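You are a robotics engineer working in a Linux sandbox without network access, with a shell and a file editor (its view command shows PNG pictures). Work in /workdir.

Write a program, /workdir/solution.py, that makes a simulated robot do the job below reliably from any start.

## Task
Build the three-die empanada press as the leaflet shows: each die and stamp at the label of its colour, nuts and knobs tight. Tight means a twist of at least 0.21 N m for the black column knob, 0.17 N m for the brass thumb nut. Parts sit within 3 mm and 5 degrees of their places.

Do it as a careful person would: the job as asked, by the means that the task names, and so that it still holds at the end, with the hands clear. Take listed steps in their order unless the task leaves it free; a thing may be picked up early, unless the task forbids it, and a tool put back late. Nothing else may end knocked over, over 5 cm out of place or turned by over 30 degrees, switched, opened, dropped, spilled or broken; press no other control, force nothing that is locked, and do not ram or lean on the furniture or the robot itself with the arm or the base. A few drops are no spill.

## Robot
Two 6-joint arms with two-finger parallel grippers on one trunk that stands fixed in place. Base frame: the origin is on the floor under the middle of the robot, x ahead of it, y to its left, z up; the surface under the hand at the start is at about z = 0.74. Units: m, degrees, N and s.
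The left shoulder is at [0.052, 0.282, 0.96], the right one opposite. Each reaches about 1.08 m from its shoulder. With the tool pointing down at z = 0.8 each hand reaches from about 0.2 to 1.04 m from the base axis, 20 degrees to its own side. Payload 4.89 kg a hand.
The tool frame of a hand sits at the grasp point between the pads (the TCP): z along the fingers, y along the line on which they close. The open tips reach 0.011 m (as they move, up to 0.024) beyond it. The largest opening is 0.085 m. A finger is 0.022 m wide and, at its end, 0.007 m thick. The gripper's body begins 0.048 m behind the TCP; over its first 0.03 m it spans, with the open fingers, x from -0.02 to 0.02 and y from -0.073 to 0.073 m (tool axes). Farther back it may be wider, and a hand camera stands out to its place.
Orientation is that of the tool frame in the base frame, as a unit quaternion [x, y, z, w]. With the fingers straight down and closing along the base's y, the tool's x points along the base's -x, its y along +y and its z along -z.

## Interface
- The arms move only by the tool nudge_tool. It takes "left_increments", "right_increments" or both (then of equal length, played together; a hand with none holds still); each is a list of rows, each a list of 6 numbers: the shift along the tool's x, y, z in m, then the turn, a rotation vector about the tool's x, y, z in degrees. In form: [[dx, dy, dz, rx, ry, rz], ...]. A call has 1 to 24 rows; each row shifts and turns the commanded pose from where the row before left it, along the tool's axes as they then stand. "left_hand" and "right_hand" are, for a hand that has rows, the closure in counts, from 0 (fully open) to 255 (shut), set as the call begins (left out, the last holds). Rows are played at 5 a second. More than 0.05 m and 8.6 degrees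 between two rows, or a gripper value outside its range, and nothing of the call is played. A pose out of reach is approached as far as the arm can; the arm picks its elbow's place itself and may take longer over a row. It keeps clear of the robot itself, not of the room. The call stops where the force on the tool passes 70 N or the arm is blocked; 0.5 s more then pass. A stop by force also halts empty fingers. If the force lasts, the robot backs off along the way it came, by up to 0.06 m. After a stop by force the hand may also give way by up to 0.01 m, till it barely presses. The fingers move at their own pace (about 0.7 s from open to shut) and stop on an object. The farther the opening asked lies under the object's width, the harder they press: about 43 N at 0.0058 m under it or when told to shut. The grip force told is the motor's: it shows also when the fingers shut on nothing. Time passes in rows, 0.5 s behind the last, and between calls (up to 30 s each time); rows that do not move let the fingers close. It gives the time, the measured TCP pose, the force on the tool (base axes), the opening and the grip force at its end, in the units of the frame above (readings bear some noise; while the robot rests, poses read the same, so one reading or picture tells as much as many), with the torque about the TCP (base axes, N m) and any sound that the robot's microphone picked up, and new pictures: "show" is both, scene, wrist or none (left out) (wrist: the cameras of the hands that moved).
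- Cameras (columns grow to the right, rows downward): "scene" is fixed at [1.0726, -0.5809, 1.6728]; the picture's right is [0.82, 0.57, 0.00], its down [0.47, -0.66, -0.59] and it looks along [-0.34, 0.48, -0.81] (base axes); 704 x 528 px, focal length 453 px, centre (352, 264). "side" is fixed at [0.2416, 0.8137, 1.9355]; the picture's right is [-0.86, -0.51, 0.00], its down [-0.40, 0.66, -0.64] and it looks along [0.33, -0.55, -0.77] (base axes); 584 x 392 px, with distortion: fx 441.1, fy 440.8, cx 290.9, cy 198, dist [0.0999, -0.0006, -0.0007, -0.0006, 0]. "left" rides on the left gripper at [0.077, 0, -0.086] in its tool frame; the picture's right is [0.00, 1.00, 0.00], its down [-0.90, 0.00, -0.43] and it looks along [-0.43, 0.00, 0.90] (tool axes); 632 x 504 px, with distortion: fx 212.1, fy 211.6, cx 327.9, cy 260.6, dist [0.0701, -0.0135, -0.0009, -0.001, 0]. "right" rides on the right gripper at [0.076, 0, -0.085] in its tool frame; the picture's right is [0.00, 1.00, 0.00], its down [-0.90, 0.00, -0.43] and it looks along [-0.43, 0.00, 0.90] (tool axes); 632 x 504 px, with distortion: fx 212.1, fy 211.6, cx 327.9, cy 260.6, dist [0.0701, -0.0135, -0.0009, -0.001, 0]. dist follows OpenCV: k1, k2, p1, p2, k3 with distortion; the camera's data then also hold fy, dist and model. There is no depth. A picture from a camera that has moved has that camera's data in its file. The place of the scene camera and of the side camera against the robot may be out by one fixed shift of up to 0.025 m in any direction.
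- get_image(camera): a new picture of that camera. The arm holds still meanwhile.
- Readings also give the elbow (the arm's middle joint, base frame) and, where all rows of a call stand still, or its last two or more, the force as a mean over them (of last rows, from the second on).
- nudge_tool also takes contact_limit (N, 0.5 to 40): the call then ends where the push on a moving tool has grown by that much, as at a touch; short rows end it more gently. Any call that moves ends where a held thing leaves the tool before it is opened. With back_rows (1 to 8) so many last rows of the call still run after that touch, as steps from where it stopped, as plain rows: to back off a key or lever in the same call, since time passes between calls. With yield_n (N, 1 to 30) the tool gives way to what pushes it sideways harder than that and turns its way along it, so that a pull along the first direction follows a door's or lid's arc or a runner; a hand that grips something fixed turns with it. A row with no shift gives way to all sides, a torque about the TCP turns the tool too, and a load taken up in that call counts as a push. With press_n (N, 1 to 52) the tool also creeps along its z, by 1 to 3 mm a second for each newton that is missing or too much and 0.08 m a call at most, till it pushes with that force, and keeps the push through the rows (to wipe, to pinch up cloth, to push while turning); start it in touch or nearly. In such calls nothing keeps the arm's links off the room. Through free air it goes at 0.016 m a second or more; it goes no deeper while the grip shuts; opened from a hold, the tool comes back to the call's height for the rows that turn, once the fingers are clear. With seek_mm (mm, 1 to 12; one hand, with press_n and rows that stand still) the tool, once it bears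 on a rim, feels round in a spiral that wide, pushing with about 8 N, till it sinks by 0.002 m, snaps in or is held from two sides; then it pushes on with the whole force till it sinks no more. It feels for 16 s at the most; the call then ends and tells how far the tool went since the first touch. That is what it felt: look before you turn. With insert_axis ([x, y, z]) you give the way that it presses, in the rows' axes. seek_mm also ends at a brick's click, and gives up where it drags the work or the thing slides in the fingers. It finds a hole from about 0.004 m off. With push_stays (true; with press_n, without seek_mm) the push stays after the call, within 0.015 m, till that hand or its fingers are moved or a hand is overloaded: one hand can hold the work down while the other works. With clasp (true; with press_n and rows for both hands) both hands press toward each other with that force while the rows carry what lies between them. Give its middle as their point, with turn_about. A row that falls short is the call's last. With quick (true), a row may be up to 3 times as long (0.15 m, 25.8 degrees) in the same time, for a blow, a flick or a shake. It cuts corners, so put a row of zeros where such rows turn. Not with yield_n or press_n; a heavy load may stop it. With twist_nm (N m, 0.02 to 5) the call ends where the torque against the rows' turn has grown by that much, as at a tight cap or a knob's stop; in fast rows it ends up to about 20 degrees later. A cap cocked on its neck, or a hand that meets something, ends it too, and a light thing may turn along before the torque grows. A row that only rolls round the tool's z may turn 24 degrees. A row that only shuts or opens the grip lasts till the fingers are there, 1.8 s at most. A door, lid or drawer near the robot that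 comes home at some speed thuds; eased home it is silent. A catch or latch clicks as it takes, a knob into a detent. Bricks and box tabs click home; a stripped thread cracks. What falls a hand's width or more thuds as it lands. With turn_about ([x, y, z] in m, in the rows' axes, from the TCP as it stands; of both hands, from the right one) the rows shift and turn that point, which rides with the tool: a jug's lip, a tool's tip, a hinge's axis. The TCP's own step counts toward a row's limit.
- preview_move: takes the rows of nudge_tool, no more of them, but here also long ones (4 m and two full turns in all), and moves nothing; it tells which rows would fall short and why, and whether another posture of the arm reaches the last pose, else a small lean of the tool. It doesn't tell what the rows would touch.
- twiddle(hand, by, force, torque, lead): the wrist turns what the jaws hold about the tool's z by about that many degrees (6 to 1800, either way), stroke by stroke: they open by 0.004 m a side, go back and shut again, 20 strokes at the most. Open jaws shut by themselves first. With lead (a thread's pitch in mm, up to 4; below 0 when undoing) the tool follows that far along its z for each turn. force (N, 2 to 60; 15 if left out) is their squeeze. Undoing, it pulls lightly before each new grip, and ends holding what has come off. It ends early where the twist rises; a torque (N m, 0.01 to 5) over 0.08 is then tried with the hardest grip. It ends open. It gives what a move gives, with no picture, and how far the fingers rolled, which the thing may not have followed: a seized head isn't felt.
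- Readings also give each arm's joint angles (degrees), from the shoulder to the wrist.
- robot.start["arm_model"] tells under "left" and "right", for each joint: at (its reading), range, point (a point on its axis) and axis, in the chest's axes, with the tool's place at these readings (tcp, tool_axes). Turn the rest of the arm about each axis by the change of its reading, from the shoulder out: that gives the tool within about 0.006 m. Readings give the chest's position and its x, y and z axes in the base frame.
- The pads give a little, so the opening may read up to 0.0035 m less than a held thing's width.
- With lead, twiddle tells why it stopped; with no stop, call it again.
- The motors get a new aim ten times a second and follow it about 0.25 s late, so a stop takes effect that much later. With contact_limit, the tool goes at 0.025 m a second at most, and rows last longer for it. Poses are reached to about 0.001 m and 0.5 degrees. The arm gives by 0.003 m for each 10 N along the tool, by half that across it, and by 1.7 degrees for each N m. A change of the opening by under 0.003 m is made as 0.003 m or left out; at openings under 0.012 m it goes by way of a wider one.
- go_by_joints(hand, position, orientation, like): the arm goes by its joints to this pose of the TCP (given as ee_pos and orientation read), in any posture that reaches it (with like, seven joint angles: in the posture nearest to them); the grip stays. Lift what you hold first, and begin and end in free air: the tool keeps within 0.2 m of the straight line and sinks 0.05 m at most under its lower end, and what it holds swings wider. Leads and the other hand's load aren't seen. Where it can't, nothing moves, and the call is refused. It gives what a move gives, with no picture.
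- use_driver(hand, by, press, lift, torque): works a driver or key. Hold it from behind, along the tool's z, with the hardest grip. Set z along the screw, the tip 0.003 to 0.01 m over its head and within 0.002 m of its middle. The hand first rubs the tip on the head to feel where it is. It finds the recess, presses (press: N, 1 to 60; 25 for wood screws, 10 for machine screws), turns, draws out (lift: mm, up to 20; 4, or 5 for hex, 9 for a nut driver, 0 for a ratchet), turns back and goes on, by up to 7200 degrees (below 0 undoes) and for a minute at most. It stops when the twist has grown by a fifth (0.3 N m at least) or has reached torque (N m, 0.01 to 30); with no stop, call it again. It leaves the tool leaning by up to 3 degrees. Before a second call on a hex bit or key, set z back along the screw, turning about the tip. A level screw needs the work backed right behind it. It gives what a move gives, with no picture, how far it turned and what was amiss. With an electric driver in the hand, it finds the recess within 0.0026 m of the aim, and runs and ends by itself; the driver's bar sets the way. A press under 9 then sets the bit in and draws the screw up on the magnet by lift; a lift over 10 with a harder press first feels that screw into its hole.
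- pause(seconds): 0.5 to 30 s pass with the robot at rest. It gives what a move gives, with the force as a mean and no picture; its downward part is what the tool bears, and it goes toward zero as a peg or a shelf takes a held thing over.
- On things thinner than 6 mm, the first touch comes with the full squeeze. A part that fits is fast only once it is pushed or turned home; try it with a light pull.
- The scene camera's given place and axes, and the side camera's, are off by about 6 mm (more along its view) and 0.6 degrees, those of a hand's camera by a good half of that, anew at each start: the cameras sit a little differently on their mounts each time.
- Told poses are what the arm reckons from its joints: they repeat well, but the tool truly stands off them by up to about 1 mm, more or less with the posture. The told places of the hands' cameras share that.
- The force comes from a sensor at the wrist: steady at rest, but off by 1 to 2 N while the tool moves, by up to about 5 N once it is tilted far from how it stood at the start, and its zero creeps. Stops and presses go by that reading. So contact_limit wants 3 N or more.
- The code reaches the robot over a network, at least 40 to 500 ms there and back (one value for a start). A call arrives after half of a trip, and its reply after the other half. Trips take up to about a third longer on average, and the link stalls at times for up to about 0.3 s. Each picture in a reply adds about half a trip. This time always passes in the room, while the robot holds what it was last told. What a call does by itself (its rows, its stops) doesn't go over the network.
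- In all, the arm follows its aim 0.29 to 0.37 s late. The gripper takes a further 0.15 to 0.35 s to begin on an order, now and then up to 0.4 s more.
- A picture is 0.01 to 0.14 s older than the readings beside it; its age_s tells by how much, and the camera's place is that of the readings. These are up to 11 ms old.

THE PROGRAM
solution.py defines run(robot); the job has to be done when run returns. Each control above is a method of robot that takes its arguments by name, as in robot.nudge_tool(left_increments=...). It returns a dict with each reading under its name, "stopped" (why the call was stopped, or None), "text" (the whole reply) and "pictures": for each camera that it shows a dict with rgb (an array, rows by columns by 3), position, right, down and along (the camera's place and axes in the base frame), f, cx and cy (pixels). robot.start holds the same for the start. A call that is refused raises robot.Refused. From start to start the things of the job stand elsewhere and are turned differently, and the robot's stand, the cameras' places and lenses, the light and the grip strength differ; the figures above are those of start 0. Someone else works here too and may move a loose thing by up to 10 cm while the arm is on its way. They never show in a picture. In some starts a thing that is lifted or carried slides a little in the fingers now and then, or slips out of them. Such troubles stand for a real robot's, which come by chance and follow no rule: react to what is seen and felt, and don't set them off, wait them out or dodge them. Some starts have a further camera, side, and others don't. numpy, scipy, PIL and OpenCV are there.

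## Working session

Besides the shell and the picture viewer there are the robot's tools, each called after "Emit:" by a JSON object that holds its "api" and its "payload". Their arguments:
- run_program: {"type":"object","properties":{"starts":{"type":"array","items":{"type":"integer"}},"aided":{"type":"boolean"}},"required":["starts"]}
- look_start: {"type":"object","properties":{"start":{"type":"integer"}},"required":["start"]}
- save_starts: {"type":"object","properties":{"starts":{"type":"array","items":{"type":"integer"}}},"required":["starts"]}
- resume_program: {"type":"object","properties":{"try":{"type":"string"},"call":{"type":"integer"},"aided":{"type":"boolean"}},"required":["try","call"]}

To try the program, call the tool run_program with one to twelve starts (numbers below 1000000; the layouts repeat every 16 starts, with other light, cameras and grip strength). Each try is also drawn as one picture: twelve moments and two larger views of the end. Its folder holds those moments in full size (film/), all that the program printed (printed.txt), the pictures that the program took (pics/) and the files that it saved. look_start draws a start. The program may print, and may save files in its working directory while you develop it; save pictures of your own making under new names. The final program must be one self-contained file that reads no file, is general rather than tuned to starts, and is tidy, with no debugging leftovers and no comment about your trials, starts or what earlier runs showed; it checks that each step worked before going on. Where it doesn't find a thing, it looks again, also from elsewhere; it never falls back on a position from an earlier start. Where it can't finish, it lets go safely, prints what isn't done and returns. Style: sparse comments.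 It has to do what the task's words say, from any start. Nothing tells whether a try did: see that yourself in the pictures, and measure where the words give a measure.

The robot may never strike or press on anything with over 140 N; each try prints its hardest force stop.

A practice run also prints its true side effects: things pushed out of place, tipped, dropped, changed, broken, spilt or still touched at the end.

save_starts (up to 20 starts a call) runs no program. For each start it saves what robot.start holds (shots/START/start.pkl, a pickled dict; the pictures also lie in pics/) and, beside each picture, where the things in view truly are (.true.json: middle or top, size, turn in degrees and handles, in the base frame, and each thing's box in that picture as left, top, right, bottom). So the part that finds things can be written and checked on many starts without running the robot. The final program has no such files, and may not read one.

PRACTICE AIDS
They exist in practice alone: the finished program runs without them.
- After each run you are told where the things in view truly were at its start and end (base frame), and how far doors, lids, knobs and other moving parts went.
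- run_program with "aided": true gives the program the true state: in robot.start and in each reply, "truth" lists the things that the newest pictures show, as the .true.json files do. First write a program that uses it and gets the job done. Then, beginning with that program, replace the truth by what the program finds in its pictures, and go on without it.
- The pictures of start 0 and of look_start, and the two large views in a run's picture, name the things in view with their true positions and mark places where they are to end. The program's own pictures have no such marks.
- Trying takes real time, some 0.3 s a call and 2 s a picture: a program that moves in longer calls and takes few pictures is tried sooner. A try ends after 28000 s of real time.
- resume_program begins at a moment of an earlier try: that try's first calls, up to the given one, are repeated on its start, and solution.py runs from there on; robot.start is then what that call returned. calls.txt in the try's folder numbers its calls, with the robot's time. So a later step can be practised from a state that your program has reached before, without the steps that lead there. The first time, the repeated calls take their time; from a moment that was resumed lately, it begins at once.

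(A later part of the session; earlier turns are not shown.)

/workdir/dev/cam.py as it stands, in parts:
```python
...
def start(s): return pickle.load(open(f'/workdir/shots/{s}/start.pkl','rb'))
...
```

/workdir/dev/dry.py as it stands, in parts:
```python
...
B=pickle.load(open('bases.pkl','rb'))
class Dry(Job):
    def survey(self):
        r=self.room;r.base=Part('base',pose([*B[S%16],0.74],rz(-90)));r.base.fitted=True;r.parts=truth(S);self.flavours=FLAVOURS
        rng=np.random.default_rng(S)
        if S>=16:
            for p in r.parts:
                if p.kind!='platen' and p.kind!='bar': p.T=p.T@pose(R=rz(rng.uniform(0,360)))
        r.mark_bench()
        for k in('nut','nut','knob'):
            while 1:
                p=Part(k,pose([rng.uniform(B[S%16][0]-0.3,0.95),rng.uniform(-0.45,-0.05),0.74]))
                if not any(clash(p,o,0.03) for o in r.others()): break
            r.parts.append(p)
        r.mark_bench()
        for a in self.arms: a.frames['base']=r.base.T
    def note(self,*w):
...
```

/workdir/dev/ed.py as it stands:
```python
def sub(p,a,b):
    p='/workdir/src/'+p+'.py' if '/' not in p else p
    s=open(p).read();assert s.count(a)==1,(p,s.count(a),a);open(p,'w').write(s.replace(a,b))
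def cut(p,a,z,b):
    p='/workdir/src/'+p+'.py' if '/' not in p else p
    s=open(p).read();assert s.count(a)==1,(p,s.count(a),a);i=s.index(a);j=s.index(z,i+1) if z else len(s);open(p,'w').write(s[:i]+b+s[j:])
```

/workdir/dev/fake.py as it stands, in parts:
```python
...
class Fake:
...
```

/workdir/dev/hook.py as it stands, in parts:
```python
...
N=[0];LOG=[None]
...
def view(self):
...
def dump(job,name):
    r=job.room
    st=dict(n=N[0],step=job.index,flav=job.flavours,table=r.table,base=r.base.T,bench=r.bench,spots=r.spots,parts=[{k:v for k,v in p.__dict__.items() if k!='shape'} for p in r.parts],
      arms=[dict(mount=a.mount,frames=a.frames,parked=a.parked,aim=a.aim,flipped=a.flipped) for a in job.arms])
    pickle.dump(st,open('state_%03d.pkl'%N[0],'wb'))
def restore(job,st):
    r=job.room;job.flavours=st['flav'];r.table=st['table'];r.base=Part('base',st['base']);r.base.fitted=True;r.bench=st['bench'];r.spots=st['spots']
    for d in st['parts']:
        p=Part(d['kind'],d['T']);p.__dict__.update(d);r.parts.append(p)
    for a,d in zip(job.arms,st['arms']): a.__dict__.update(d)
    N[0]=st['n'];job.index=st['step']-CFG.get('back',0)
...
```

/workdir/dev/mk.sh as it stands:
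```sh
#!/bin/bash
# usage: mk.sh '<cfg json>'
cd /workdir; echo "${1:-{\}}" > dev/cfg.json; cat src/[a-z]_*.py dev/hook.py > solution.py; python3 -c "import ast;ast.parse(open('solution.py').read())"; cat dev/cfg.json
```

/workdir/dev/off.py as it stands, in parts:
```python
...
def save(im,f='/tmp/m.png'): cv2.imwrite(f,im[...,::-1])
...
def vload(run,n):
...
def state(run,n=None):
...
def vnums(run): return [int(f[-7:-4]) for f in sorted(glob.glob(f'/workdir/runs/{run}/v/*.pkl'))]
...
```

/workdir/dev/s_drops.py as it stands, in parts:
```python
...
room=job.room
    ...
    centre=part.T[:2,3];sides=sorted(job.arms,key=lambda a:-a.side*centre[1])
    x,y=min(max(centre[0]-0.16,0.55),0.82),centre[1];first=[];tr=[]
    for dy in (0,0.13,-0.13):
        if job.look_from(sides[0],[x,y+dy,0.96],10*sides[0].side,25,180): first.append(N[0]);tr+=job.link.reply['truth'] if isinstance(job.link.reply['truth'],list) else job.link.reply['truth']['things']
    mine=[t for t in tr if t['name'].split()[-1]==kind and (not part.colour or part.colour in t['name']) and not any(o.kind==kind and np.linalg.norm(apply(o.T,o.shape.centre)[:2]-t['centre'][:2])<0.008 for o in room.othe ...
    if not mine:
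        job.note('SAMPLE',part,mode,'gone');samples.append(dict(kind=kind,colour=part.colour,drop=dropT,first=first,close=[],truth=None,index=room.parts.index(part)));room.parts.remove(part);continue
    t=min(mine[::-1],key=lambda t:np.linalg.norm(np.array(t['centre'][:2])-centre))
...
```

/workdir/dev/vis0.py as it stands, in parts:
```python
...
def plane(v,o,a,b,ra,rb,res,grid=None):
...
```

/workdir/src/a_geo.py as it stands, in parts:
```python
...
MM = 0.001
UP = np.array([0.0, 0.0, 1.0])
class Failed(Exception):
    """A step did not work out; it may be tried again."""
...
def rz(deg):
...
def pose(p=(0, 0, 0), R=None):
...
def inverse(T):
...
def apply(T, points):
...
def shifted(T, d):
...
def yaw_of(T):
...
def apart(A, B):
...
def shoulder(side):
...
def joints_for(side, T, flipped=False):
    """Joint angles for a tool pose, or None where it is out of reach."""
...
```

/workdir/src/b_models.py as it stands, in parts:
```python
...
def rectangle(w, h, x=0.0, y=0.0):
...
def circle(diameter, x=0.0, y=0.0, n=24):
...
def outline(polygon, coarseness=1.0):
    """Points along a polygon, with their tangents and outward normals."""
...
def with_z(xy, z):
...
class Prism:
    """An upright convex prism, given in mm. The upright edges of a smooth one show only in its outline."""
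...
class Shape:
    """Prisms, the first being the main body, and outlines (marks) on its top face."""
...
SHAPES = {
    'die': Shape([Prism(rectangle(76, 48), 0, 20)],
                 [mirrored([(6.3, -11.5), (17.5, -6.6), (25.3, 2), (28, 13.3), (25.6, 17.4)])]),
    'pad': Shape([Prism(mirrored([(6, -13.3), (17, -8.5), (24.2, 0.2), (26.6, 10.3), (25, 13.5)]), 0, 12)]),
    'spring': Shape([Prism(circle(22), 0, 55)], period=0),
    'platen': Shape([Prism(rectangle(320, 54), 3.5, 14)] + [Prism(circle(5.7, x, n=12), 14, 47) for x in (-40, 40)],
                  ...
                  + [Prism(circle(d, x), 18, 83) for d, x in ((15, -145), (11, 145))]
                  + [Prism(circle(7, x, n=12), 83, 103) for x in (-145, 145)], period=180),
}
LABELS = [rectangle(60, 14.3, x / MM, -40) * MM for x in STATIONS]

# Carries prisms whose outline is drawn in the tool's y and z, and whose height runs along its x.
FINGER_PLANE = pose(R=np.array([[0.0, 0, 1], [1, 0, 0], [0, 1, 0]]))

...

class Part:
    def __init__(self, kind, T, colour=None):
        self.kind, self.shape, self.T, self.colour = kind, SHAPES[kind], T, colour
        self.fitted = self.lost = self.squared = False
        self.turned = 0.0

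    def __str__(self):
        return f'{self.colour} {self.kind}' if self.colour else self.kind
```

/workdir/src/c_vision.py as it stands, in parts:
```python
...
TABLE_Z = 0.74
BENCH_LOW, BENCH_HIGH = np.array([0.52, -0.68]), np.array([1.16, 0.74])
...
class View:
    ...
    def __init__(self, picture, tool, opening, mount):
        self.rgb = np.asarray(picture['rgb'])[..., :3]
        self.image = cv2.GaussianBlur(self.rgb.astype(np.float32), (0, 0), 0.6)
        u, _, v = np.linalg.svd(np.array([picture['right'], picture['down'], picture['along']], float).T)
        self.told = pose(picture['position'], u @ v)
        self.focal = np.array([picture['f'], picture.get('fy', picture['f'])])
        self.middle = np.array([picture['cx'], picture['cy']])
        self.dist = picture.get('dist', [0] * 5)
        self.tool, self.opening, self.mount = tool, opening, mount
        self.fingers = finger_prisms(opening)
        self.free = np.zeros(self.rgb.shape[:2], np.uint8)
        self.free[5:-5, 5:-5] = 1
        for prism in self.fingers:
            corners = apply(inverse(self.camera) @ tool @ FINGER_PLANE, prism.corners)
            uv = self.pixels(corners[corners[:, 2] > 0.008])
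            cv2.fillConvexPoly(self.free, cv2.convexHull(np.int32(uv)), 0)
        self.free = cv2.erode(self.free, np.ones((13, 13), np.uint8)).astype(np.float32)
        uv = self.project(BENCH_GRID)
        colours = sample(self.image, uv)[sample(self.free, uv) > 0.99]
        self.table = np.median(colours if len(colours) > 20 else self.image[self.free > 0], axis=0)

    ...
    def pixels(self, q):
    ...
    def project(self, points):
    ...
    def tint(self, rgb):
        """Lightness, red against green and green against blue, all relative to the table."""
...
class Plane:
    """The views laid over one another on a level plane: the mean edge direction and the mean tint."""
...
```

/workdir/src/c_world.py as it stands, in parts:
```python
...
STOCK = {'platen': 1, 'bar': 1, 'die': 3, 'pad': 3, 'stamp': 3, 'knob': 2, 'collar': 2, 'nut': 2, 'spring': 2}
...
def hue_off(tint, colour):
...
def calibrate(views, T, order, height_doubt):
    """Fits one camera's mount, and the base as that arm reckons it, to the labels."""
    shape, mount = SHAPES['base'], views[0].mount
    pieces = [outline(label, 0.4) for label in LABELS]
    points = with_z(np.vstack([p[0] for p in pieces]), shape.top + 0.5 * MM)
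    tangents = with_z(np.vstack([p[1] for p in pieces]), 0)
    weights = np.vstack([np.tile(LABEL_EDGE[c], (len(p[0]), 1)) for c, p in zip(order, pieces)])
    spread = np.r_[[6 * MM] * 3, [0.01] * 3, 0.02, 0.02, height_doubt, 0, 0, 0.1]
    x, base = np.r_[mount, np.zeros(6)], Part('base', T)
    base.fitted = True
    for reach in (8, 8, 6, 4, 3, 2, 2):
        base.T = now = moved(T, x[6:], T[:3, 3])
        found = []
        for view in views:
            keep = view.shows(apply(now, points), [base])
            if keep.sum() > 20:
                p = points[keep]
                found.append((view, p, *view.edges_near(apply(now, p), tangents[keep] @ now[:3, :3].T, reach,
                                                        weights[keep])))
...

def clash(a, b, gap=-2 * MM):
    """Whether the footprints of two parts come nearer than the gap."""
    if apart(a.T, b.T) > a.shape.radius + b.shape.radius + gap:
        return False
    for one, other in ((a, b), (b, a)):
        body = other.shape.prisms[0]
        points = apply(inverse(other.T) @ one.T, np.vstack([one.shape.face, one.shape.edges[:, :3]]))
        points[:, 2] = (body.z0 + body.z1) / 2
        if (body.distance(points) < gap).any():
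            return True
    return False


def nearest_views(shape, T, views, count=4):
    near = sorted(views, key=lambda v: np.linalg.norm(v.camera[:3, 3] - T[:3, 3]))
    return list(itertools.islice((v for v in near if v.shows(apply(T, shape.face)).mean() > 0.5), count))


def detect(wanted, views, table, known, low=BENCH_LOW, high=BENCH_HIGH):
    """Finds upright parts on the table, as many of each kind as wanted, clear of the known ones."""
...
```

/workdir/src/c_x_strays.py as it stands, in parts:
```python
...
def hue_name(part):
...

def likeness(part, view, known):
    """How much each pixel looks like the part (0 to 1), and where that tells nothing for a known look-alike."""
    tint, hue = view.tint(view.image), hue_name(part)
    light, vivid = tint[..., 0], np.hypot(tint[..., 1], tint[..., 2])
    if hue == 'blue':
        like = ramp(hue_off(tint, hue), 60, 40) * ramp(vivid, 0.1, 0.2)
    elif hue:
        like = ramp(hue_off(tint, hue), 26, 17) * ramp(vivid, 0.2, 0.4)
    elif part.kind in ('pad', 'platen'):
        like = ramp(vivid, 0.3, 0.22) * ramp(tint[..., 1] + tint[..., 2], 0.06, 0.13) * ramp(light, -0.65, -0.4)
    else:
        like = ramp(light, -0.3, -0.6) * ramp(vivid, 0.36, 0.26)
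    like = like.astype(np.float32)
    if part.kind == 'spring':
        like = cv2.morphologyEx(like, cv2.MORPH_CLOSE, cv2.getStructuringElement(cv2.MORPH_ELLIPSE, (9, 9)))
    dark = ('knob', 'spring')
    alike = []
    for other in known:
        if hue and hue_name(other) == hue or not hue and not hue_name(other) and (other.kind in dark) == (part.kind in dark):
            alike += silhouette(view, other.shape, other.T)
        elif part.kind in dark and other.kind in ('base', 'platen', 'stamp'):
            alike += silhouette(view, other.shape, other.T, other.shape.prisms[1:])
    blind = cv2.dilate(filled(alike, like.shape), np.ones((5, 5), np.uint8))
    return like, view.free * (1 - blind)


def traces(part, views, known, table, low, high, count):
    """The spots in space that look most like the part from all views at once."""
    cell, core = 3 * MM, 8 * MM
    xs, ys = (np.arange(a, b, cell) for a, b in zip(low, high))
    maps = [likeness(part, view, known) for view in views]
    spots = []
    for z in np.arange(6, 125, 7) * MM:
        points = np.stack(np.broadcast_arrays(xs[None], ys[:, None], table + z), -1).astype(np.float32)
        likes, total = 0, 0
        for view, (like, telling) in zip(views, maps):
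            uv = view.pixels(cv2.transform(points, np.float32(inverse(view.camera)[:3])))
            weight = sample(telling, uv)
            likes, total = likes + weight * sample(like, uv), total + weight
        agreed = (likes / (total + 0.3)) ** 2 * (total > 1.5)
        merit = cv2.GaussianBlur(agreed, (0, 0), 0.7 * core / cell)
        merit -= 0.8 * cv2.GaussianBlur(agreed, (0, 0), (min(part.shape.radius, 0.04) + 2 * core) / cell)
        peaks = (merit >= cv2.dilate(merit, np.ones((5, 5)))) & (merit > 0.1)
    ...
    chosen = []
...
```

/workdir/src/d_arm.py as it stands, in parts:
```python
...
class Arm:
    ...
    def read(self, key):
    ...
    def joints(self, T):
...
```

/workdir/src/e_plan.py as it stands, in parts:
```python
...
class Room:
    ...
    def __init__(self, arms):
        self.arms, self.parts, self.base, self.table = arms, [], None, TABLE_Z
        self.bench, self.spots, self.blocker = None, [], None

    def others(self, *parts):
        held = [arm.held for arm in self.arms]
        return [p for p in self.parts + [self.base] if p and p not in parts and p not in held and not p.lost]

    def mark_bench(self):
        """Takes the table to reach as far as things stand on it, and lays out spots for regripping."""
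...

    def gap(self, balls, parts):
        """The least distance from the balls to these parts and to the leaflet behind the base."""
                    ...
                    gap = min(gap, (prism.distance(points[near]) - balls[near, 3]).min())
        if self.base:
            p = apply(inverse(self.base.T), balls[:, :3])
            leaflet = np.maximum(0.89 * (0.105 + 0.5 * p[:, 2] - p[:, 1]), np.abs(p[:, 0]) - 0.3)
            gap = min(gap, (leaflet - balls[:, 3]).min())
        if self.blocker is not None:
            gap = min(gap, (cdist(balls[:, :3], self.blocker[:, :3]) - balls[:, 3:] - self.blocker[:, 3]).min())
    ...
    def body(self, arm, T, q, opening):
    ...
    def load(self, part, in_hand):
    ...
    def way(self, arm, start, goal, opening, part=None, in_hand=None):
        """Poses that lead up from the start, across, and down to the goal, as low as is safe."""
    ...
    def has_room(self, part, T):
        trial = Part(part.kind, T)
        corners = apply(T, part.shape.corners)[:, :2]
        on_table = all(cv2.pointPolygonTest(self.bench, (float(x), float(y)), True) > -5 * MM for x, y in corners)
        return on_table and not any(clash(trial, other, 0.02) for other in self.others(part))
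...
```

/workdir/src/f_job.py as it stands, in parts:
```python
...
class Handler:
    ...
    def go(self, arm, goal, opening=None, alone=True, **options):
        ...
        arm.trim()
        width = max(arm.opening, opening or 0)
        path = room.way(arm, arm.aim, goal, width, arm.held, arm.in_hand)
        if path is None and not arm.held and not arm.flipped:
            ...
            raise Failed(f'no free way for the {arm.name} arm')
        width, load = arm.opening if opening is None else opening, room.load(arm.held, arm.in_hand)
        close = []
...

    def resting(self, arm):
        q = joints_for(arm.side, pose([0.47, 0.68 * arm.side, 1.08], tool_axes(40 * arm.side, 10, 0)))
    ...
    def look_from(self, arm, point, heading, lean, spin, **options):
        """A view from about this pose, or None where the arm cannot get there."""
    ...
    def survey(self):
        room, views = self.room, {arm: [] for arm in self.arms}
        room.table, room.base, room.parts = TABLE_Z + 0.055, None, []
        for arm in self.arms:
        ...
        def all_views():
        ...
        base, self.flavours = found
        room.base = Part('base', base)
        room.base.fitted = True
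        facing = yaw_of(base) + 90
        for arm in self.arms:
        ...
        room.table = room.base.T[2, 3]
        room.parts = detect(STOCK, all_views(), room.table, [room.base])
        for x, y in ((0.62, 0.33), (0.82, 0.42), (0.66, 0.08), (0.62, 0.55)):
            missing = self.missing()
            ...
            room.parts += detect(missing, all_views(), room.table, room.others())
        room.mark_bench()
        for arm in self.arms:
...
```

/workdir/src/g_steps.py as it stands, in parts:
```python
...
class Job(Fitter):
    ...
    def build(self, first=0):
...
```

View /tmp/m.png

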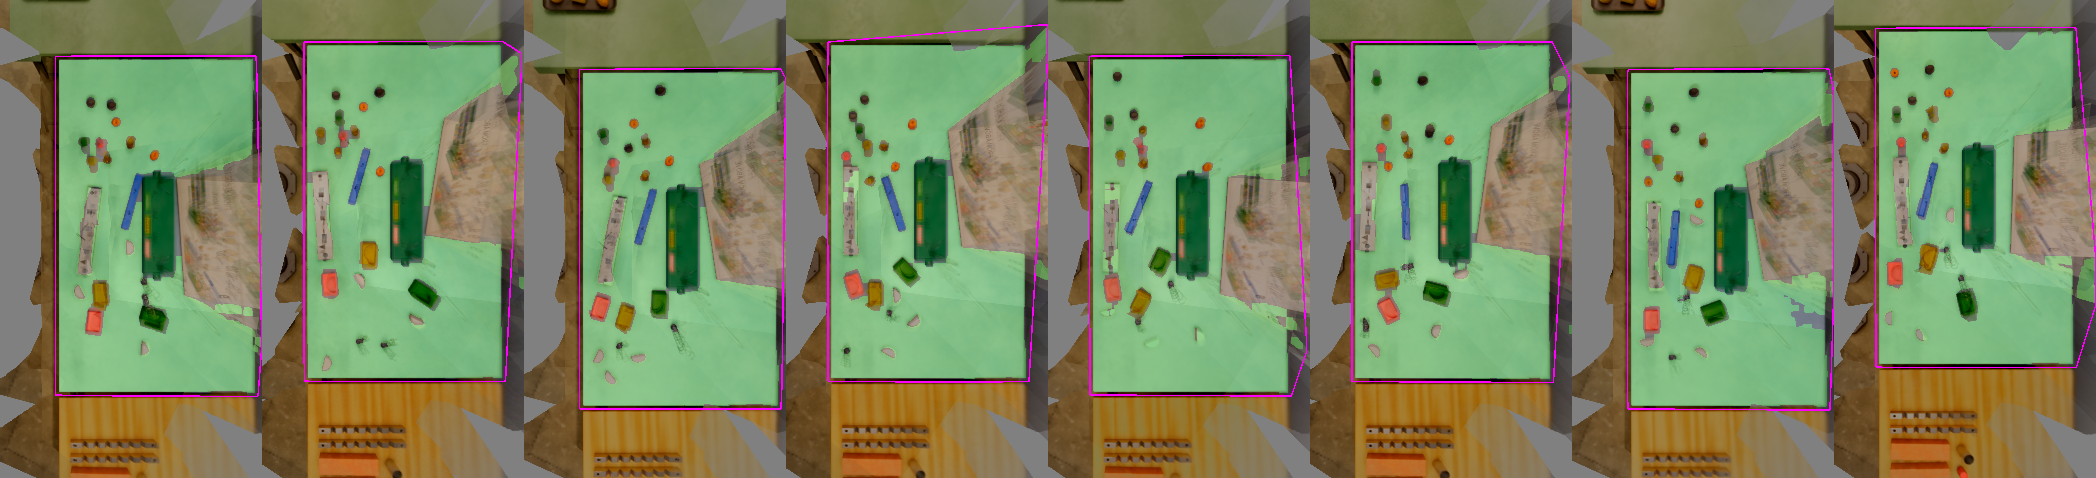

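```bash
cd /workdir; cat > /tmp/e.py <<'E'
exec(open('dev/ed.py').read())
sub('c_world',"""def clash(a, b""","""def find_bench(views, table):
    \"\"\"The outline of the plain table top.\"\"\"
    ground = Plane(views, table, BENCH_LOW, BENCH_HIGH)
    plain = (np.hypot(ground.tint[..., 1], ground.tint[..., 2]) < 0.07) & (np.abs(ground.tint[..., 0] + 0.1) < 0.45)
    plain = cv2.morphologyEx(np.uint8(plain & ground.seen), cv2.MORPH_OPEN, np.ones((11, 11), np.uint8))
    _, labels, stats, _ = cv2.connectedComponentsWithStats(cv2.dilate(plain, np.ones((15, 15), np.uint8)))
    cells = np.argwhere((labels == 1 + stats[1:, cv2.CC_STAT_AREA].argmax()) & (plain > 0))[:, ::-1]
    return cv2.convexHull(np.float32(ground.low + cells * Plane.CELL))[:, 0]


def inside(polygon, xy):
    return cv2.pointPolygonTest(polygon, (float(xy[0]), float(xy[1])), True)


def clash(a, b""")
cut('e_plan',"    def mark_bench(self):","    def gap(",'''    def mark_bench(self, bench):
        """Lays out spots for regripping, well inside the table's outline."""
        grid = np.mgrid[BENCH_LOW[0]:self.base.T[0, 3]:0.03, BENCH_LOW[1]:BENCH_HIGH[1]:0.03].reshape(2, -1).T
        self.bench, self.spots = bench, [xy for xy in grid if inside(bench, xy) > 0.06]

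''')
sub('e_plan',"on_table = all(cv2.pointPolygonTest(self.bench, (float(x), float(y)), True) > -5 * MM for x, y in corners)","on_table = all(inside(self.bench, xy) > 0.015 for xy in corners)")
sub('e_plan',"0.89 * (0.105 + 0.5","0.89 * (0.062 + 0.5")
sub('f_job',"room.mark_bench()","room.mark_bench(find_bench(all_views(), room.table))")
sub('c_x_strays',"def likeness(part, view, known):","def likeness(part, view, known, bench):")
sub('c_x_strays',"""    return like, view.free * (1 - blind)
""","""    rim = apply(inverse(view.camera), np.vstack([np.linspace(a, b, 40) for a, b in zip(bench, np.roll(bench, -1, 0))]))
    over_table = np.zeros(like.shape, np.uint8)
    cv2.fillPoly(over_table, [np.int32(view.pixels(rim))], 1)
    return like, view.free * (1 - blind) * over_table
""")
sub('c_x_strays',"def traces(part, views, known, table, low, high, count):","def traces(part, views, known, bench, low, high, count):")
sub('c_x_strays',"maps = [likeness(part, view, known) for view in views]","maps = [likeness(part, view, known, bench) for view in views]")
sub('c_x_strays',"ys[:, None], table + z)","ys[:, None], bench[0, 2] + z)")
s=open('dev/dry.py').read().replace("r.mark_bench()","r.mark_bench(np.float32(rectangle(0.7,1.2,*B[S%16])))");open('dev/dry.py','w').write(s)
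s=open('dev/s_drops.py').read()
s=s.replace("first=[];tr=[]","first=[];tr=[];fv=[]").replace("        if job.look_from(sides[0],[x,y+dy,0.96],10*sides[0].side,25,180): first.append(N[0]);","        v=job.look_from(sides[0],[x,y+dy,0.96],10*sides[0].side,25,180)\n        if v: fv.append(v);first.append(N[0]);")
s=s.replace("    if not mine:\n","""    tc=traces(part,fv,room.others(),with_z(room.bench,room.table),centre-0.25,centre+0.25,3);job.note('traces',*[(m,p/MM) for m,p in tc])
    if not mine and tc and kind in('nut','knob'): mine=[dict(centre=list(tc[0][1]),size=None,yaw=0,tilt=None)]
    if not mine:
""")
open('dev/s_drops.py','w').write(s)
E
python3 /tmp/e.py; cd dev; cat > /tmp/a.py <<'E'
exec(open('off.py').read())
run='023_start28';vs=[vload(run,n) for n in (141,142,143)]
st=state(run,0);known=[p for p in vs[0].parts if p.kind!='spring' or p.fitted]
b=find_bench([vload(run,n) for n in vnums(run) if n<=st['n']],st['table']);print(b.min(0),b.max(0),len(b));b=with_z(b,st['table'])
p=Part('spring',pose());t=time.time()
print(traces(p,vs,known,b,(0.55,-0.05),(1.0,0.4),5),time.time()-t)
ims=[]
for v in vs[:1]+[vload(run,n) for n in (135,117,111,60,62) if n in vnums(run)]:
    l,w=likeness(p,v,known,b);ims+=[v.rgb,np.uint8(np.dstack([l*255,l*w*255,w*100]))]
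save(grid(ims,4)[::2,::2])
E
python3 /tmp/a.py; (python3 dry.py 0 1 2 3 4 5 6 7 > /tmp/d1 2>&1 &  python3 dry.py 8 9 10 11 12 13 14 15 > /tmp/d2 2>&1; wait); cat /tmp/d1 /tmp/d2 | grep -v "is built" | cut -c1-250
```

```text
[ 0.5704 -0.68  ] [1.159  0.5296] 11
[(np.float64(0.6430394859313965), array([0.79299998, 0.13600001, 0.74544799])), (np.float64(0.5036883549690246), array([0.778     , 0.142     , 0.77344799])), (np.float64(0.3849527587890625), array([ 0.66399997, -0.05      ,  0.76644796])), (np.float64(0.3389351577758789), array([0.93400002, 0.112     , 0.74544799])), (np.float64(0.3152645432949066), array([ 0.898     , -0.014     ,  0.75944799]))] 0.24259638786315918
0 35s rows 1853 calls 212 kn:r45/1 [l14/160] kn:r45/1 [r29/144] st:r45/1 st:l45/1 st:l45/1 ba:l45/1 nu:r45/1 [l29/136] nu:l45/1 [l47/120]
1 29s rows 2309 calls 257 kn:l45/1 [l29/120] kn:r45/1 [r47/120] st:l35/1 st:r45/1 st:r35/1 HAND ba:l35/1* ba:r35/1 nu:r45/1 [l47/112] nu:r45/1 [r47/96]
2 26s rows 2062 calls 240 kn:r22/1* kn:l45/1 [l29/136] kn:r45/1 [r47/96] st:l35/1 st:l35/1 st:r45/1 HAND ba:r35/1 nu:l45/1 [l29/120] nu:r45/1 [l47/112]
die 3: no way to take the green die
die 3: no way to take the green die
die 3: no way to take the green die
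die 3: no way to take the green die
die 3: no way to take the green die
not done: die 3, die 2, pad 1, pad 2, pad 3, spring 1, spring 2, platen, collar 1, collar 2, knob 1, knob 2, look at the platen, stamp 1, stamp 2, stamp 3, bar, nut 1, nut 2
3 195s rows 98 calls 11 di:r45/1
4 17s rows 2160 calls 238 kn:l45/1 [l47/144] kn:r45/1 [r47/112] st:l45/1 st:l35/1 st:l45/1 HAND ba:r35/1 nu:r45/1 [l47/120] nu:r45/1 [l47/104]
5 20s rows 1827 calls 210 kn:r45/1 [l29/152] kn:r45/1 [r14/152] st:r45/1 st:r45/1 st:r35/1 ba:r45/1 nu:r45/1 [r47/120] nu:r45/1 [r29/128]
6 17s rows 2104 calls 233 kn:l45/1 [l29/128] kn:r45/1 [r47/128] st:l35/1 st:r45/1 st:r35/1 HAND ba:r35/1 nu:r45/1 [l47/112] nu:r35/1 [r47/96]
7 19s rows 1781 calls 204 kn:l45/1 [l29/152] kn:r45/1 [r14/152] st:l45/1 st:r45/1 st:r35/1 ba:r45/1 nu:r45/1 [l47/128] nu:r45/1 [r29/128]
8 29s rows 2071 calls 225 kn:l45/1 [l0/248] kn:r45/1 [r29/136] st:l45/1 st:l35/1 st:r45/1 ba:l45/1 nu:l45/1 [l29/152] nu:r45/1 [l47/136]
collar 1: no way to take the collar
collar 1: no way to take the collar
collar 1: no way to take the collar
collar 1: no way to take the collar
collar 1: no way to take the collar
not done: collar 1, collar 2, knob 1, knob 2, look at the platen, stamp 1, stamp 2, stamp 3, bar, nut 1, nut 2
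9 128s rows 1049 calls 123 di:r45/1 di:l22/1* di:r45/1 di:l35/1* di:r45/1 pa:l22/1 pa:l0/0* pa:l45/1 pa:l35/1 sp:l45/1 sp:r45/1 pl:r45/1
10 29s rows 1921 calls 219 kn:l45/1 [l29/152] kn:r45/1 [r14/152] st:l45/1 st:l35/1 st:r45/1 ba:r45/1 nu:r45/1 [r47/120] nu:r45/1 [r29/128]
11 27s rows 1962 calls 218 kn:l45/1 [l47/144] kn:r45/1 [r47/112] st:l45/1 st:l35/1 st:r45/1 HAND ba:l35/1 nu:r45/1 [l47/120] nu:r45/1 [l47/104]
12 35s rows 1898 calls 216 kn:r45/1 [l29/136] kn:r45/1 [r0/248] st:l45/1 st:r35/1 st:r35/1 ba:r35/1 nu:r45/1 [r47/136] nu:r45/1 [r29/144]
pad 3: no way to take the pad
pad 3: no way to take the pad
pad 3: no way to take the pad
pad 3: no way to take the pad
pad 3: no way to take the pad
not done: pad 3, spring 1, spring 2, platen, collar 1, collar 2, knob 1, knob 2, look at the platen, stamp 1, stamp 2, stamp 3, bar, nut 1, nut 2
13 133s rows 528 calls 67 di:l47/0 di:l45/1 di:l22/1* di:r35/1 pa:l45/1 pa:r45/1
14 12s rows 1855 calls 212 kn:l45/1 [l47/112] kn:r45/1 [r47/72] st:l45/1 st:l45/1 st:r45/1 HAND ba:r35/1 nu:l45/1 [l47/88] nu:r52/1 [l47/56]
15 25s rows 1800 calls 208 kn:r45/1 [l29/136] kn:r45/1 [r0/248] st:r45/1 st:r35/1 st:r35/1 ba:r35/1 nu:l45/1 [r47/136] nu:r45/1 [r29/144]
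```

View /tmp/m.png

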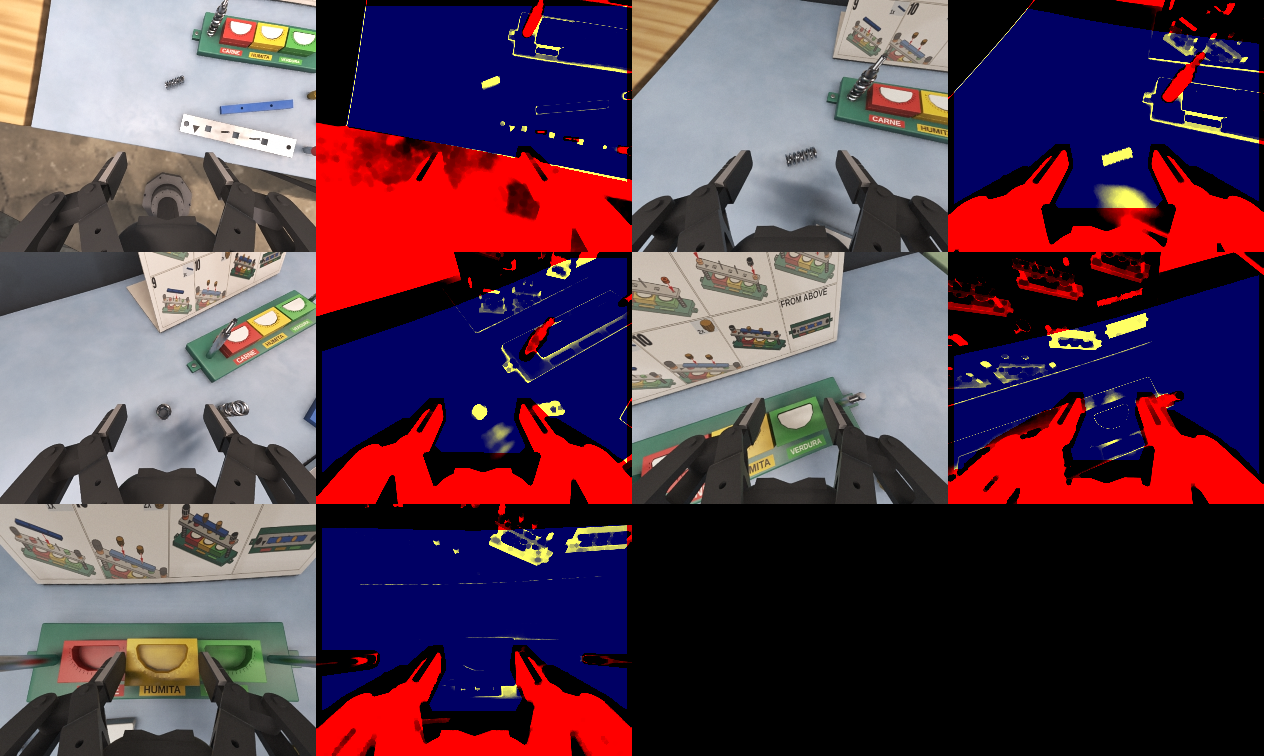

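```bash
cd /workdir; cat > /tmp/e.py <<'E'
exec(open('dev/ed.py').read())
cut('c_world',"def find_bench(views, table):","def inside(",'''def largest_patch(plane, mask):
    """The convex outline of the mask's largest patch, thin lines and specks left out."""
    mask = cv2.morphologyEx(np.uint8(mask & plane.seen), cv2.MORPH_OPEN, np.ones((11, 11), np.uint8))
    if not mask.any():
        raise Failed('the table and the leaflet are not in sight')
    _, labels, stats, _ = cv2.connectedComponentsWithStats(cv2.dilate(mask, np.ones((15, 15), np.uint8)))
    cells = np.argwhere((labels == 1 + stats[1:, cv2.CC_STAT_AREA].argmax()) & (mask > 0))[:, ::-1]
    return cv2.approxPolyDP(cv2.convexHull(np.float32(plane.low + cells * Plane.CELL)), 4 * MM, True)[:, 0]


def find_bench(views, base):
    """The outline of the plain table top, and the leaflet's foot line behind the base (its frame and length)."""
    ground = Plane(views, base[2, 3], BENCH_LOW, BENCH_HIGH)
    light, vivid = ground.tint[..., 0], np.hypot(ground.tint[..., 1], ground.tint[..., 2])
    bench = largest_patch(ground, (vivid < 0.07) & (np.abs(light + 0.1) < 0.45))
    cells = np.indices(light.shape)[::-1].reshape(2, -1).T
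    x, y, _ = apply(inverse(base), with_z(ground.low + cells * Plane.CELL, 0)).T.reshape(3, *light.shape)
    behind = (y > 0.05) & (y < 0.2) & (np.abs(x) < 0.45)
    paper = largest_patch(ground, behind & (vivid > 0.09) & (hue_off(ground.tint, 'orange') < 40) & (light > -0.6))
    sides = np.roll(paper, -1, 0) - paper
    k = (sides @ base[:2, 0]).argmax()
    foot = pose(np.r_[paper[k] + sides[k] / 2, base[2, 3]], rz(math.degrees(math.atan2(sides[k, 1], sides[k, 0]))))
    return bench, (foot, float(np.linalg.norm(sides[k])))


''')
E
python3 /tmp/e.py; cd dev; cat > /tmp/a.py <<'E'
exec(open('off.py').read())
L={}
for run in ['023_start%d'%s for s in (17,19,20,21,23,25,26,27,28)]+['014_start0','014_start13','014_start14','014_start2','023_start24']:
    try: st=state(run,0)
    except Exception: continue
    vs=[vload(run,n) for n in vnums(run) if n<=st['n']]
    for v in vs: v.mount=st['arms'][v.d['arm']=='right']['mount']
    b,(f,l)=find_bench(vs,st['base']);r=inverse(st['base'])@f
    print(run,len(b),(b.min(0)-st['base'][:2,3]).round(3),(b.max(0)-st['base'][:2,3]).round(3),r[:2,3].round(3),round(yaw_of(r),1),round(l,3));L[int(run.split('start')[1])%16]=(r,l)
    if run=='023_start17':
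        im=[]
        for v in vs[4:8]:
            i=v.rgb.copy();P=apply(f,[[x,0.5*z,z] for x in np.linspace(-l/2,l/2,30) for z in (0,)]+[[x,0.5*z,z] for x in (-l/2,l/2) for z in np.linspace(0,0.3,30)])
            for u in v.project(P): cv2.circle(i,tuple(map(int,u)),2,(255,0,255),-1)
            im.append(i)
        save(grid(im,2))
pickle.dump(L,open('leaflets.pkl','wb'))
E
python3 /tmp/a.py
```

```text
023_start17 4 [-0.348 -0.597] [0.179 0.6  ] [-0.04   0.088] -3.6 0.417
023_start19 4 [-0.348 -0.596] [0.228 0.599] [0.122 0.11 ] 9.1 0.414
023_start20 5 [-0.351 -0.601] [0.178 0.6  ] [0.049 0.103] -8.9 0.392
023_start21 4 [-0.349 -0.599] [0.229 0.596] [0.088 0.096] -6.6 0.408
023_start23 4 [-0.347 -0.598] [0.229 0.597] [-0.02   0.126] 1.7 0.42
023_start25 4 [-0.348 -0.599] [0.23  0.598] [-0.037  0.124] 3.8 0.418
023_start26 5 [-0.349 -0.599] [0.229 0.602] [0.099 0.115] 7.4 0.419
023_start27 5 [-0.349 -0.6  ] [0.178 0.599] [0.063 0.096] -9.0 0.412
023_start28 5 [-0.348 -0.597] [0.23  0.595] [0.01  0.132] 1.8 0.418
014_start0 5 [-0.349 -0.598] [0.228 0.597] [-0.058  0.115] 2.5 0.42
014_start13 5 [-0.35  -0.596] [0.23  0.599] [0.111 0.095] -6.6 0.401
014_start14 4 [-0.349 -0.598] [0.13  0.599] [-0.082  0.091] -0.1 0.416
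014_start2 5 [-0.349 -0.6  ] [0.179 0.597] [0.066 0.09 ] 2.7 0.418
023_start24 4 [-0.348 -0.6  ] [0.228 0.594] [-0.068  0.091] 6.2 0.416
```

View /tmp/m.png

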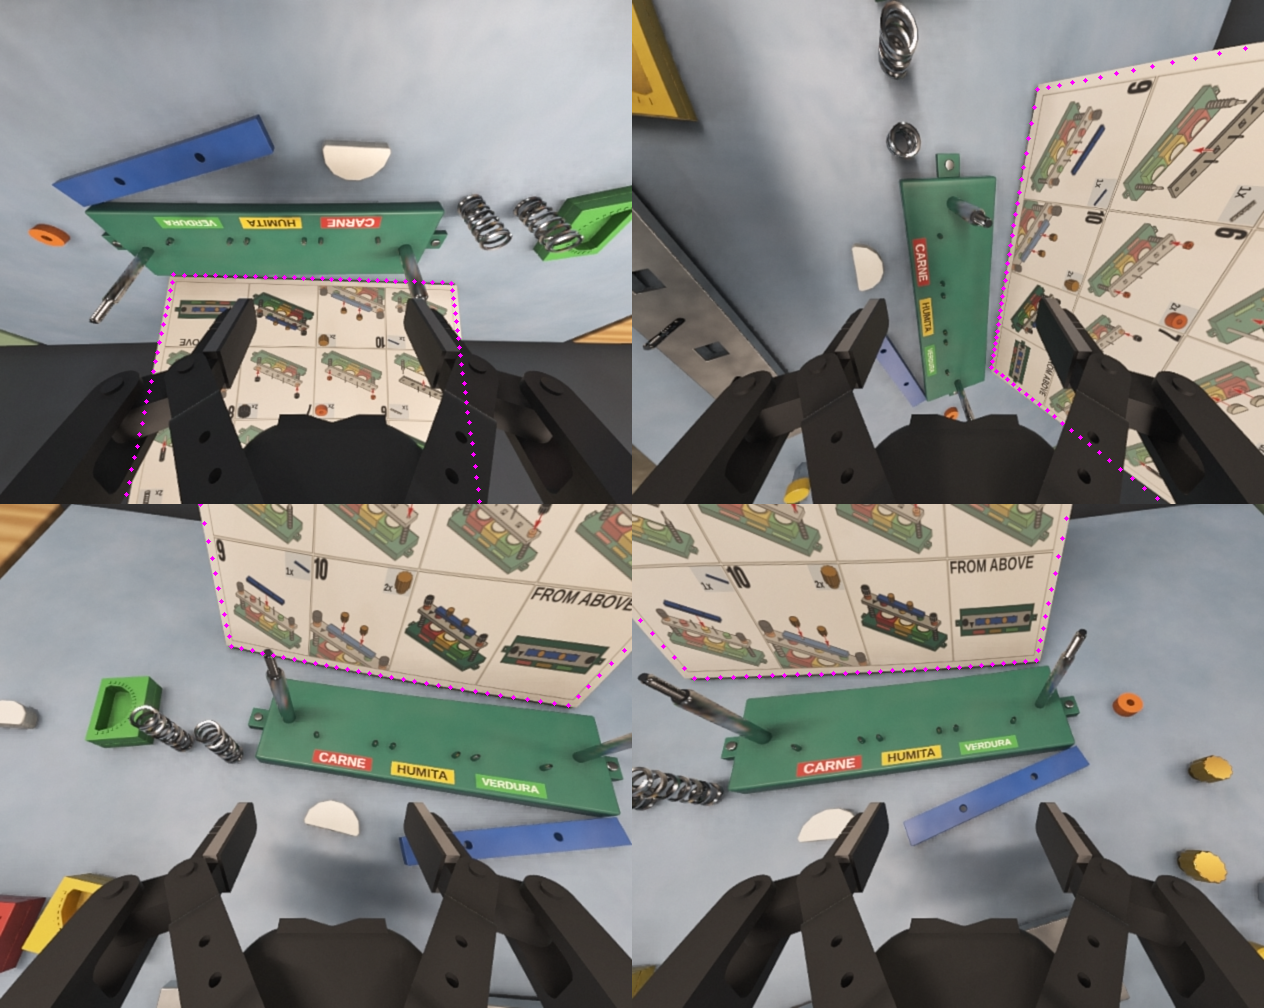

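```bash
cd /workdir; cat > /tmp/e.py <<'E'
exec(open('dev/ed.py').read())
sub('b_models',"""83, 103) for x in (-145, 145)], period=180),
""","""83, 103) for x in (-145, 145)], period=180),
    'leaflet': Shape([Prism([(-3, 0), (340, 0), (167, 340)], -222, 222)]),
""")
sub('b_models',"""# Carries prisms whose outline is drawn in the tool's y and z, and whose height runs along its x.
FINGER_PLANE""","""# Carries prisms whose outline is drawn in y and z, and whose height runs along x.
SIDEWAYS""")
for f in ('c_vision',):
    s=open(f'src/{f}.py').read().replace('FINGER_PLANE','SIDEWAYS');open(f'src/{f}.py','w').write(s)
cut('b_models',"class Part:","    def __str__",'''class Part:
    def __init__(self, kind, T, colour=None, fitted=False):
        self.kind, self.shape, self.T, self.colour = kind, SHAPES[kind], T, colour
        self.fitted, self.lost, self.squared, self.turned = fitted, False, False, 0.0

    @property
    def centre(self):
        return apply(self.T, self.shape.centre)

    @property
    def corners(self):
        return apply(self.T, self.shape.corners)

''')
sub('c_world',"""np.r_[mount, np.zeros(6)], Part('base', T)
    base.fitted = True
""","""np.r_[mount, np.zeros(6)], Part('base', T, fitted=True)
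""")
sub('c_world',"""and the leaflet's foot line behind the base (its frame and length).""","""and the leaflet that stands behind the base.""")
sub('c_world',"return bench, (foot, float(np.linalg.norm(sides[k])))","return bench, Part('leaflet', foot @ SIDEWAYS, fitted=True)")
cut('c_world',"def clash(a, b","def nearest_views",'''def footprint(part, margin=0.0):
    xy = part.corners[:, None, :2] + circle(2 * margin, n=8)
    return cv2.convexHull(np.float32(xy.reshape(-1, 2) / MM))


def clash(a, b, margin=0.0):
    """Whether the footprints of two parts come nearer than the margin."""
    if apart(a.T, b.T) > a.shape.radius + b.shape.radius + a.shape.height + b.shape.height + margin:
        return False
    return cv2.intersectConvexConvex(footprint(a, margin), footprint(b))[0] > 25


''')
cut('e_plan',"        if self.base:\n","        if self.blocker","")
sub('e_plan',"self.bench, self.spots, self.blocker = None, [], None","self.bench, self.spots, self.leaflets, self.blocker = None, [], [], None")
sub('e_plan',"self.parts + [self.base] if","self.parts + self.leaflets + [self.base] if")
sub('e_plan',"    def mark_bench(self, bench):","    def mark_bench(self, bench, leaflet):")
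sub('e_plan',"        self.bench, self.spots = bench, [xy for xy in grid if inside(bench, xy) > 0.06]","        self.spots = [xy for xy in grid if inside(bench, xy) > 0.06]\n        self.bench, self.leaflets = bench, [leaflet]")
sub('e_plan',"""        corners = apply(T, part.shape.corners)[:, :2]
        on_table = all(inside(self.bench, xy) > 0.015 for xy in corners)""","""        on_table = all(inside(self.bench, xy) > 0.015 for xy in trial.corners)""")
sub('f_job',"room.table, room.base, room.parts = TABLE_Z + 0.055, None, []","room.table, room.base, room.parts, room.leaflets = TABLE_Z + 0.055, None, [], []")
sub('f_job',"""        room.base = Part('base', base)
        room.base.fitted = True
""","""        room.base = Part('base', base, fitted=True)
        room.leaflets = [Part('leaflet', base @ pose([x, 0.08, 0]) @ SIDEWAYS) for x in (-0.12, 0.12)]
""")
sub('f_job',"        room.parts = detect(STOCK, all_views(), room.table, [room.base])\n","        room.mark_bench(*find_bench(all_views(), room.base.T))\n        room.parts = detect(STOCK, all_views(), room.table, room.others())\n")
sub('f_job',"        room.mark_bench(find_bench(all_views(), room.table))\n","")
sub('c_x_strays',"if hue and hue_name(other) == hue or not hue and not hue_name(other) and (other.kind in dark) == (part.kind in dark):","if other.kind == 'leaflet' or hue_name(other) == hue and (other.kind in dark) == (part.kind in dark):")
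s=open('dev/dry.py').read().replace("r.mark_bench(np.float32(rectangle(0.7,1.2,*B[S%16])))","r.mark_bench(np.float32(rectangle(0.7,1.2,*B[S%16])),Part('leaflet',r.base.T@LF.get(S%16,(pose([0,0.1,0]),))[0]@SIDEWAYS,fitted=True))").replace("class Dry","LF=pickle.load(open('leaflets.pkl','rb'))\nclass Dry");open('dev/dry.py','w').write(s)
sub('dev/hook.py',"bench=r.bench,","bench=r.bench,leaflet=r.leaflets[0].T,")
sub('dev/hook.py',"r.bench=st['bench'];","r.bench=st['bench'];r.leaflets=[Part('leaflet',st['leaflet'],fitted=True)];")
E
python3 /tmp/e.py; cd dev;  (python3 dry.py 0 1 2 3 4 5 6 7 > /tmp/d1 2>&1 &  python3 dry.py 8 9 10 11 12 13 14 15 > /tmp/d2 2>&1; wait); cat /tmp/d1 /tmp/d2 | grep -v "is built" | uniq | cut -c1-150
```

```text
0 25s rows 1853 calls 212 kn:r45/1 [l14/160] kn:r45/1 [r29/144] st:r45/1 st:l45/1 st:l45/1 ba:l45/1 nu:r45/1 [l29/136] nu:l45/1 [l47/120]
1 25s rows 2299 calls 256 kn:l45/1 [l29/120] kn:r45/1 [r47/120] st:l35/1 st:r45/1 st:r35/1 HAND ba:l35/1* ba:r35/1 nu:r45/1 [l47/112] nu:r45/1 [r47/96
2 29s rows 2062 calls 240 kn:r22/1* kn:l45/1 [l29/136] kn:r45/1 [r47/96] st:l35/1 st:l35/1 st:r45/1 HAND ba:r35/1 nu:l45/1 [l29/120] nu:r45/1 [l47/112
3 34s rows 1915 calls 215 kn:r45/1 [l29/152] kn:r45/1 [r14/152] st:l45/1 st:l45/1 st:r35/1 ba:r45/1 nu:l45/1 [l47/136] nu:r45/1 [r29/128]
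4 22s rows 2155 calls 239 kn:l45/1 [l47/144] kn:r45/1 [r47/112] st:l45/1 st:l35/1 st:l45/1 HAND ba:r35/1 nu:r45/1 [l47/120] nu:r45/1 [l47/104]
5 29s rows 1827 calls 210 kn:r45/1 [l29/152] kn:r45/1 [r14/152] st:r45/1 st:r45/1 st:r35/1 ba:r45/1 nu:r45/1 [r47/120] nu:r45/1 [r29/128]
6 26s rows 2096 calls 233 kn:l45/1 [l29/128] kn:r45/1 [r47/128] st:l35/1 st:r45/1 st:r35/1 HAND ba:r35/1 nu:r45/1 [l47/112] nu:r35/1 [r47/96]
7 27s rows 1781 calls 204 kn:l45/1 [l29/152] kn:r45/1 [r14/152] st:l45/1 st:r45/1 st:r35/1 ba:r45/1 nu:r45/1 [l47/128] nu:r45/1 [r29/128]
knob 2: no free way for the left arm
not done: knob 2, look at the platen, stamp 1, stamp 2, stamp 3, bar, nut 1, nut 2
8 20s rows 1287 calls 146 kn:l45/1 [l0/248] kn:r45/1 kn:r45/1 kn:r45/1 kn:r45/1 kn:r45/1
9 32s rows 2190 calls 238 kn:l45/1 [l14/160] kn:r45/1 [r29/144] st:l45/1 st:l45/1 st:l45/1 ba:l45/1 nu:r45/1 [l47/144] nu:r45/1 [r47/128]
10 54s rows 1940 calls 221 kn:l45/1 [l29/152] kn:r45/1 [r14/152] st:l45/1 st:l35/1 st:r45/1 ba:r45/1 nu:r45/1 [r47/120] nu:r45/1 [r29/128]
11 19s rows 1962 calls 218 kn:l45/1 [l47/144] kn:r45/1 [r47/112] st:l45/1 st:l35/1 st:r45/1 HAND ba:l35/1 nu:r45/1 [l47/120] nu:r45/1 [l47/104]
12 33s rows 1894 calls 216 kn:r45/1 [l29/136] kn:r45/1 [r0/248] st:l45/1 st:r35/1 st:r35/1 ba:r35/1 nu:r45/1 [r47/136] nu:r45/1 [r29/144]
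13 36s rows 1916 calls 221 kn:r45/1 [l29/136] kn:r45/1 [r0/248] st:l45/1 st:r35/1 st:r35/1 ba:r35/1 nu:r35/1 [r47/136] nu:r45/1 [r29/144]
14 16s rows 1949 calls 221 kn:l45/1 [l47/112] kn:r45/1 [r47/72] st:l45/1 st:l45/1 st:r45/1 HAND ba:r35/1 nu:l45/1 [l47/88] nu:r52/1 [l47/56]
15 30s rows 1763 calls 206 kn:r45/1 [l29/136] kn:r45/1 [r0/248] st:r45/1 st:r35/1 st:r35/1 ba:r35/1 nu:r45/1 [r29/120] nu:r45/1 [r29/144]
```

```bash
cd /workdir/dev; cat > /tmp/a.py <<'E'
src=open('dry.py').read().split("if __name__")[0];exec(src)
S=8;f=Fake(pickle.load(open(f'/workdir/shots/{S%16}/start.pkl','rb')));j=Dry(f);j.log=[]
j.recover=lambda:1/0
try: j.build()
except ZeroDivisionError: pass
a=j.arms[0];r=j.room;print(a.aim.round(3),a.joints(a.aim))
for h in np.arange(0,0.2,0.02):
    T=shifted(a.aim,UP*h);q=a.joints(T)
    if q is None: print(h,None);continue
    hand,links=r.body(a,T,q,a.opening);print(h,q.round(),r.gap(hand,r.others()),r.gap(links,r.others()))
print(j.resting(a).round(2),joints_for(1,j.resting(a)))
E
python3 /tmp/a.py
```

```text
knob 2: no free way for the left arm
[[ 0.951 -0.309  0.     0.93 ]
 [-0.309 -0.951  0.     0.225]
 [ 0.    -0.    -1.     0.902]
 [ 0.     0.     0.     1.   ]] [  3.98939364  66.48587291   0.          21.46662331  87.95249627
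  90.00000012 165.98939368]
0.0 [  4.  66.   0.  21.  88.  90. 166.] 0.026450516290045873 1.0
0.02 [  4.  67.   0.  17.  84.  90. 166.] 0.10065850936205717 1.0
0.04 [  4.  68.   0.  12.  80.  90. 166.] 0.10960278127205633 1.0
0.06 None
0.08 None
0.1 None
0.12 None
0.14 None
0.16 None
0.18 None
[[ 0.82  0.56  0.13  0.47]
 [ 0.55 -0.83  0.11  0.68]
 [ 0.17 -0.02 -0.98  1.08]
 [ 0.    0.    0.    1.  ]] [-49.23249942  -8.00316326   0.         109.73168709 111.60154343
  88.40351568 165.        ]
```

```bash
cd /workdir; cat > /tmp/e.py <<'E'
exec(open('dev/ed.py').read())
cut('f_job',"        width = max(arm.opening, opening or 0)\n","        width, load = arm.opening","""        path = self.route(arm, goal, max(arm.opening, opening or 0))
""")
sub('f_job',"""    def resting(self, arm):""","""    def route(self, arm, goal, opening):
        \"\"\"A free way to the goal; if there is no direct one, the hand is drawn in towards the shoulder first.\"\"\"
        def drawn_in(T):
            inwards = (shoulder(arm.side) - T[:3, 3]) * [1, 1, 0]
            return shifted(T, 0.12 * inwards / np.linalg.norm(inwards) + 0.05 * UP)

        first, last = drawn_in(arm.aim), drawn_in(goal)
        detours = [[], [first], [last], [first, last]]
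        if not arm.held and not arm.flipped:
            detours += [[self.resting(arm)], [first, self.resting(arm), last]]
        for detour in detours:
            stops = [arm.aim, *detour, goal]
            legs = [self.room.way(arm, a, b, opening, arm.held, arm.in_hand) for a, b in zip(stops, stops[1:])]
            if all(legs):
                return sum(legs, [])
        raise Failed(f'no free way for the {arm.name} arm')

    def resting(self, arm):""")
E
python3 /tmp/e.py; cd dev; python3 dry.py 8 | tail -2; cd ..; dev/mk.sh '{"script":"s_drops.py"}'
```

```text
the press is built
8 24s rows 2105 calls 228 di:l22/1 di:l45/1* di:r45/1 di:l22/1 pa:l22/1 pa:l35/1 pa:l45/1* pa:r45/1 sp:l45/1 sp:l45/1 pl:r45/1 co:l45/1 co:r45/1 kn:l45/1 [l0/248] kn:r45/1 [r29/136] st:l45/1 st:l35/1 st:r45/1 ba:l45/1 nu:l45/1 [l29/152] nu:r45/1 [l47/136]
{"script":"s_drops.py"}
```

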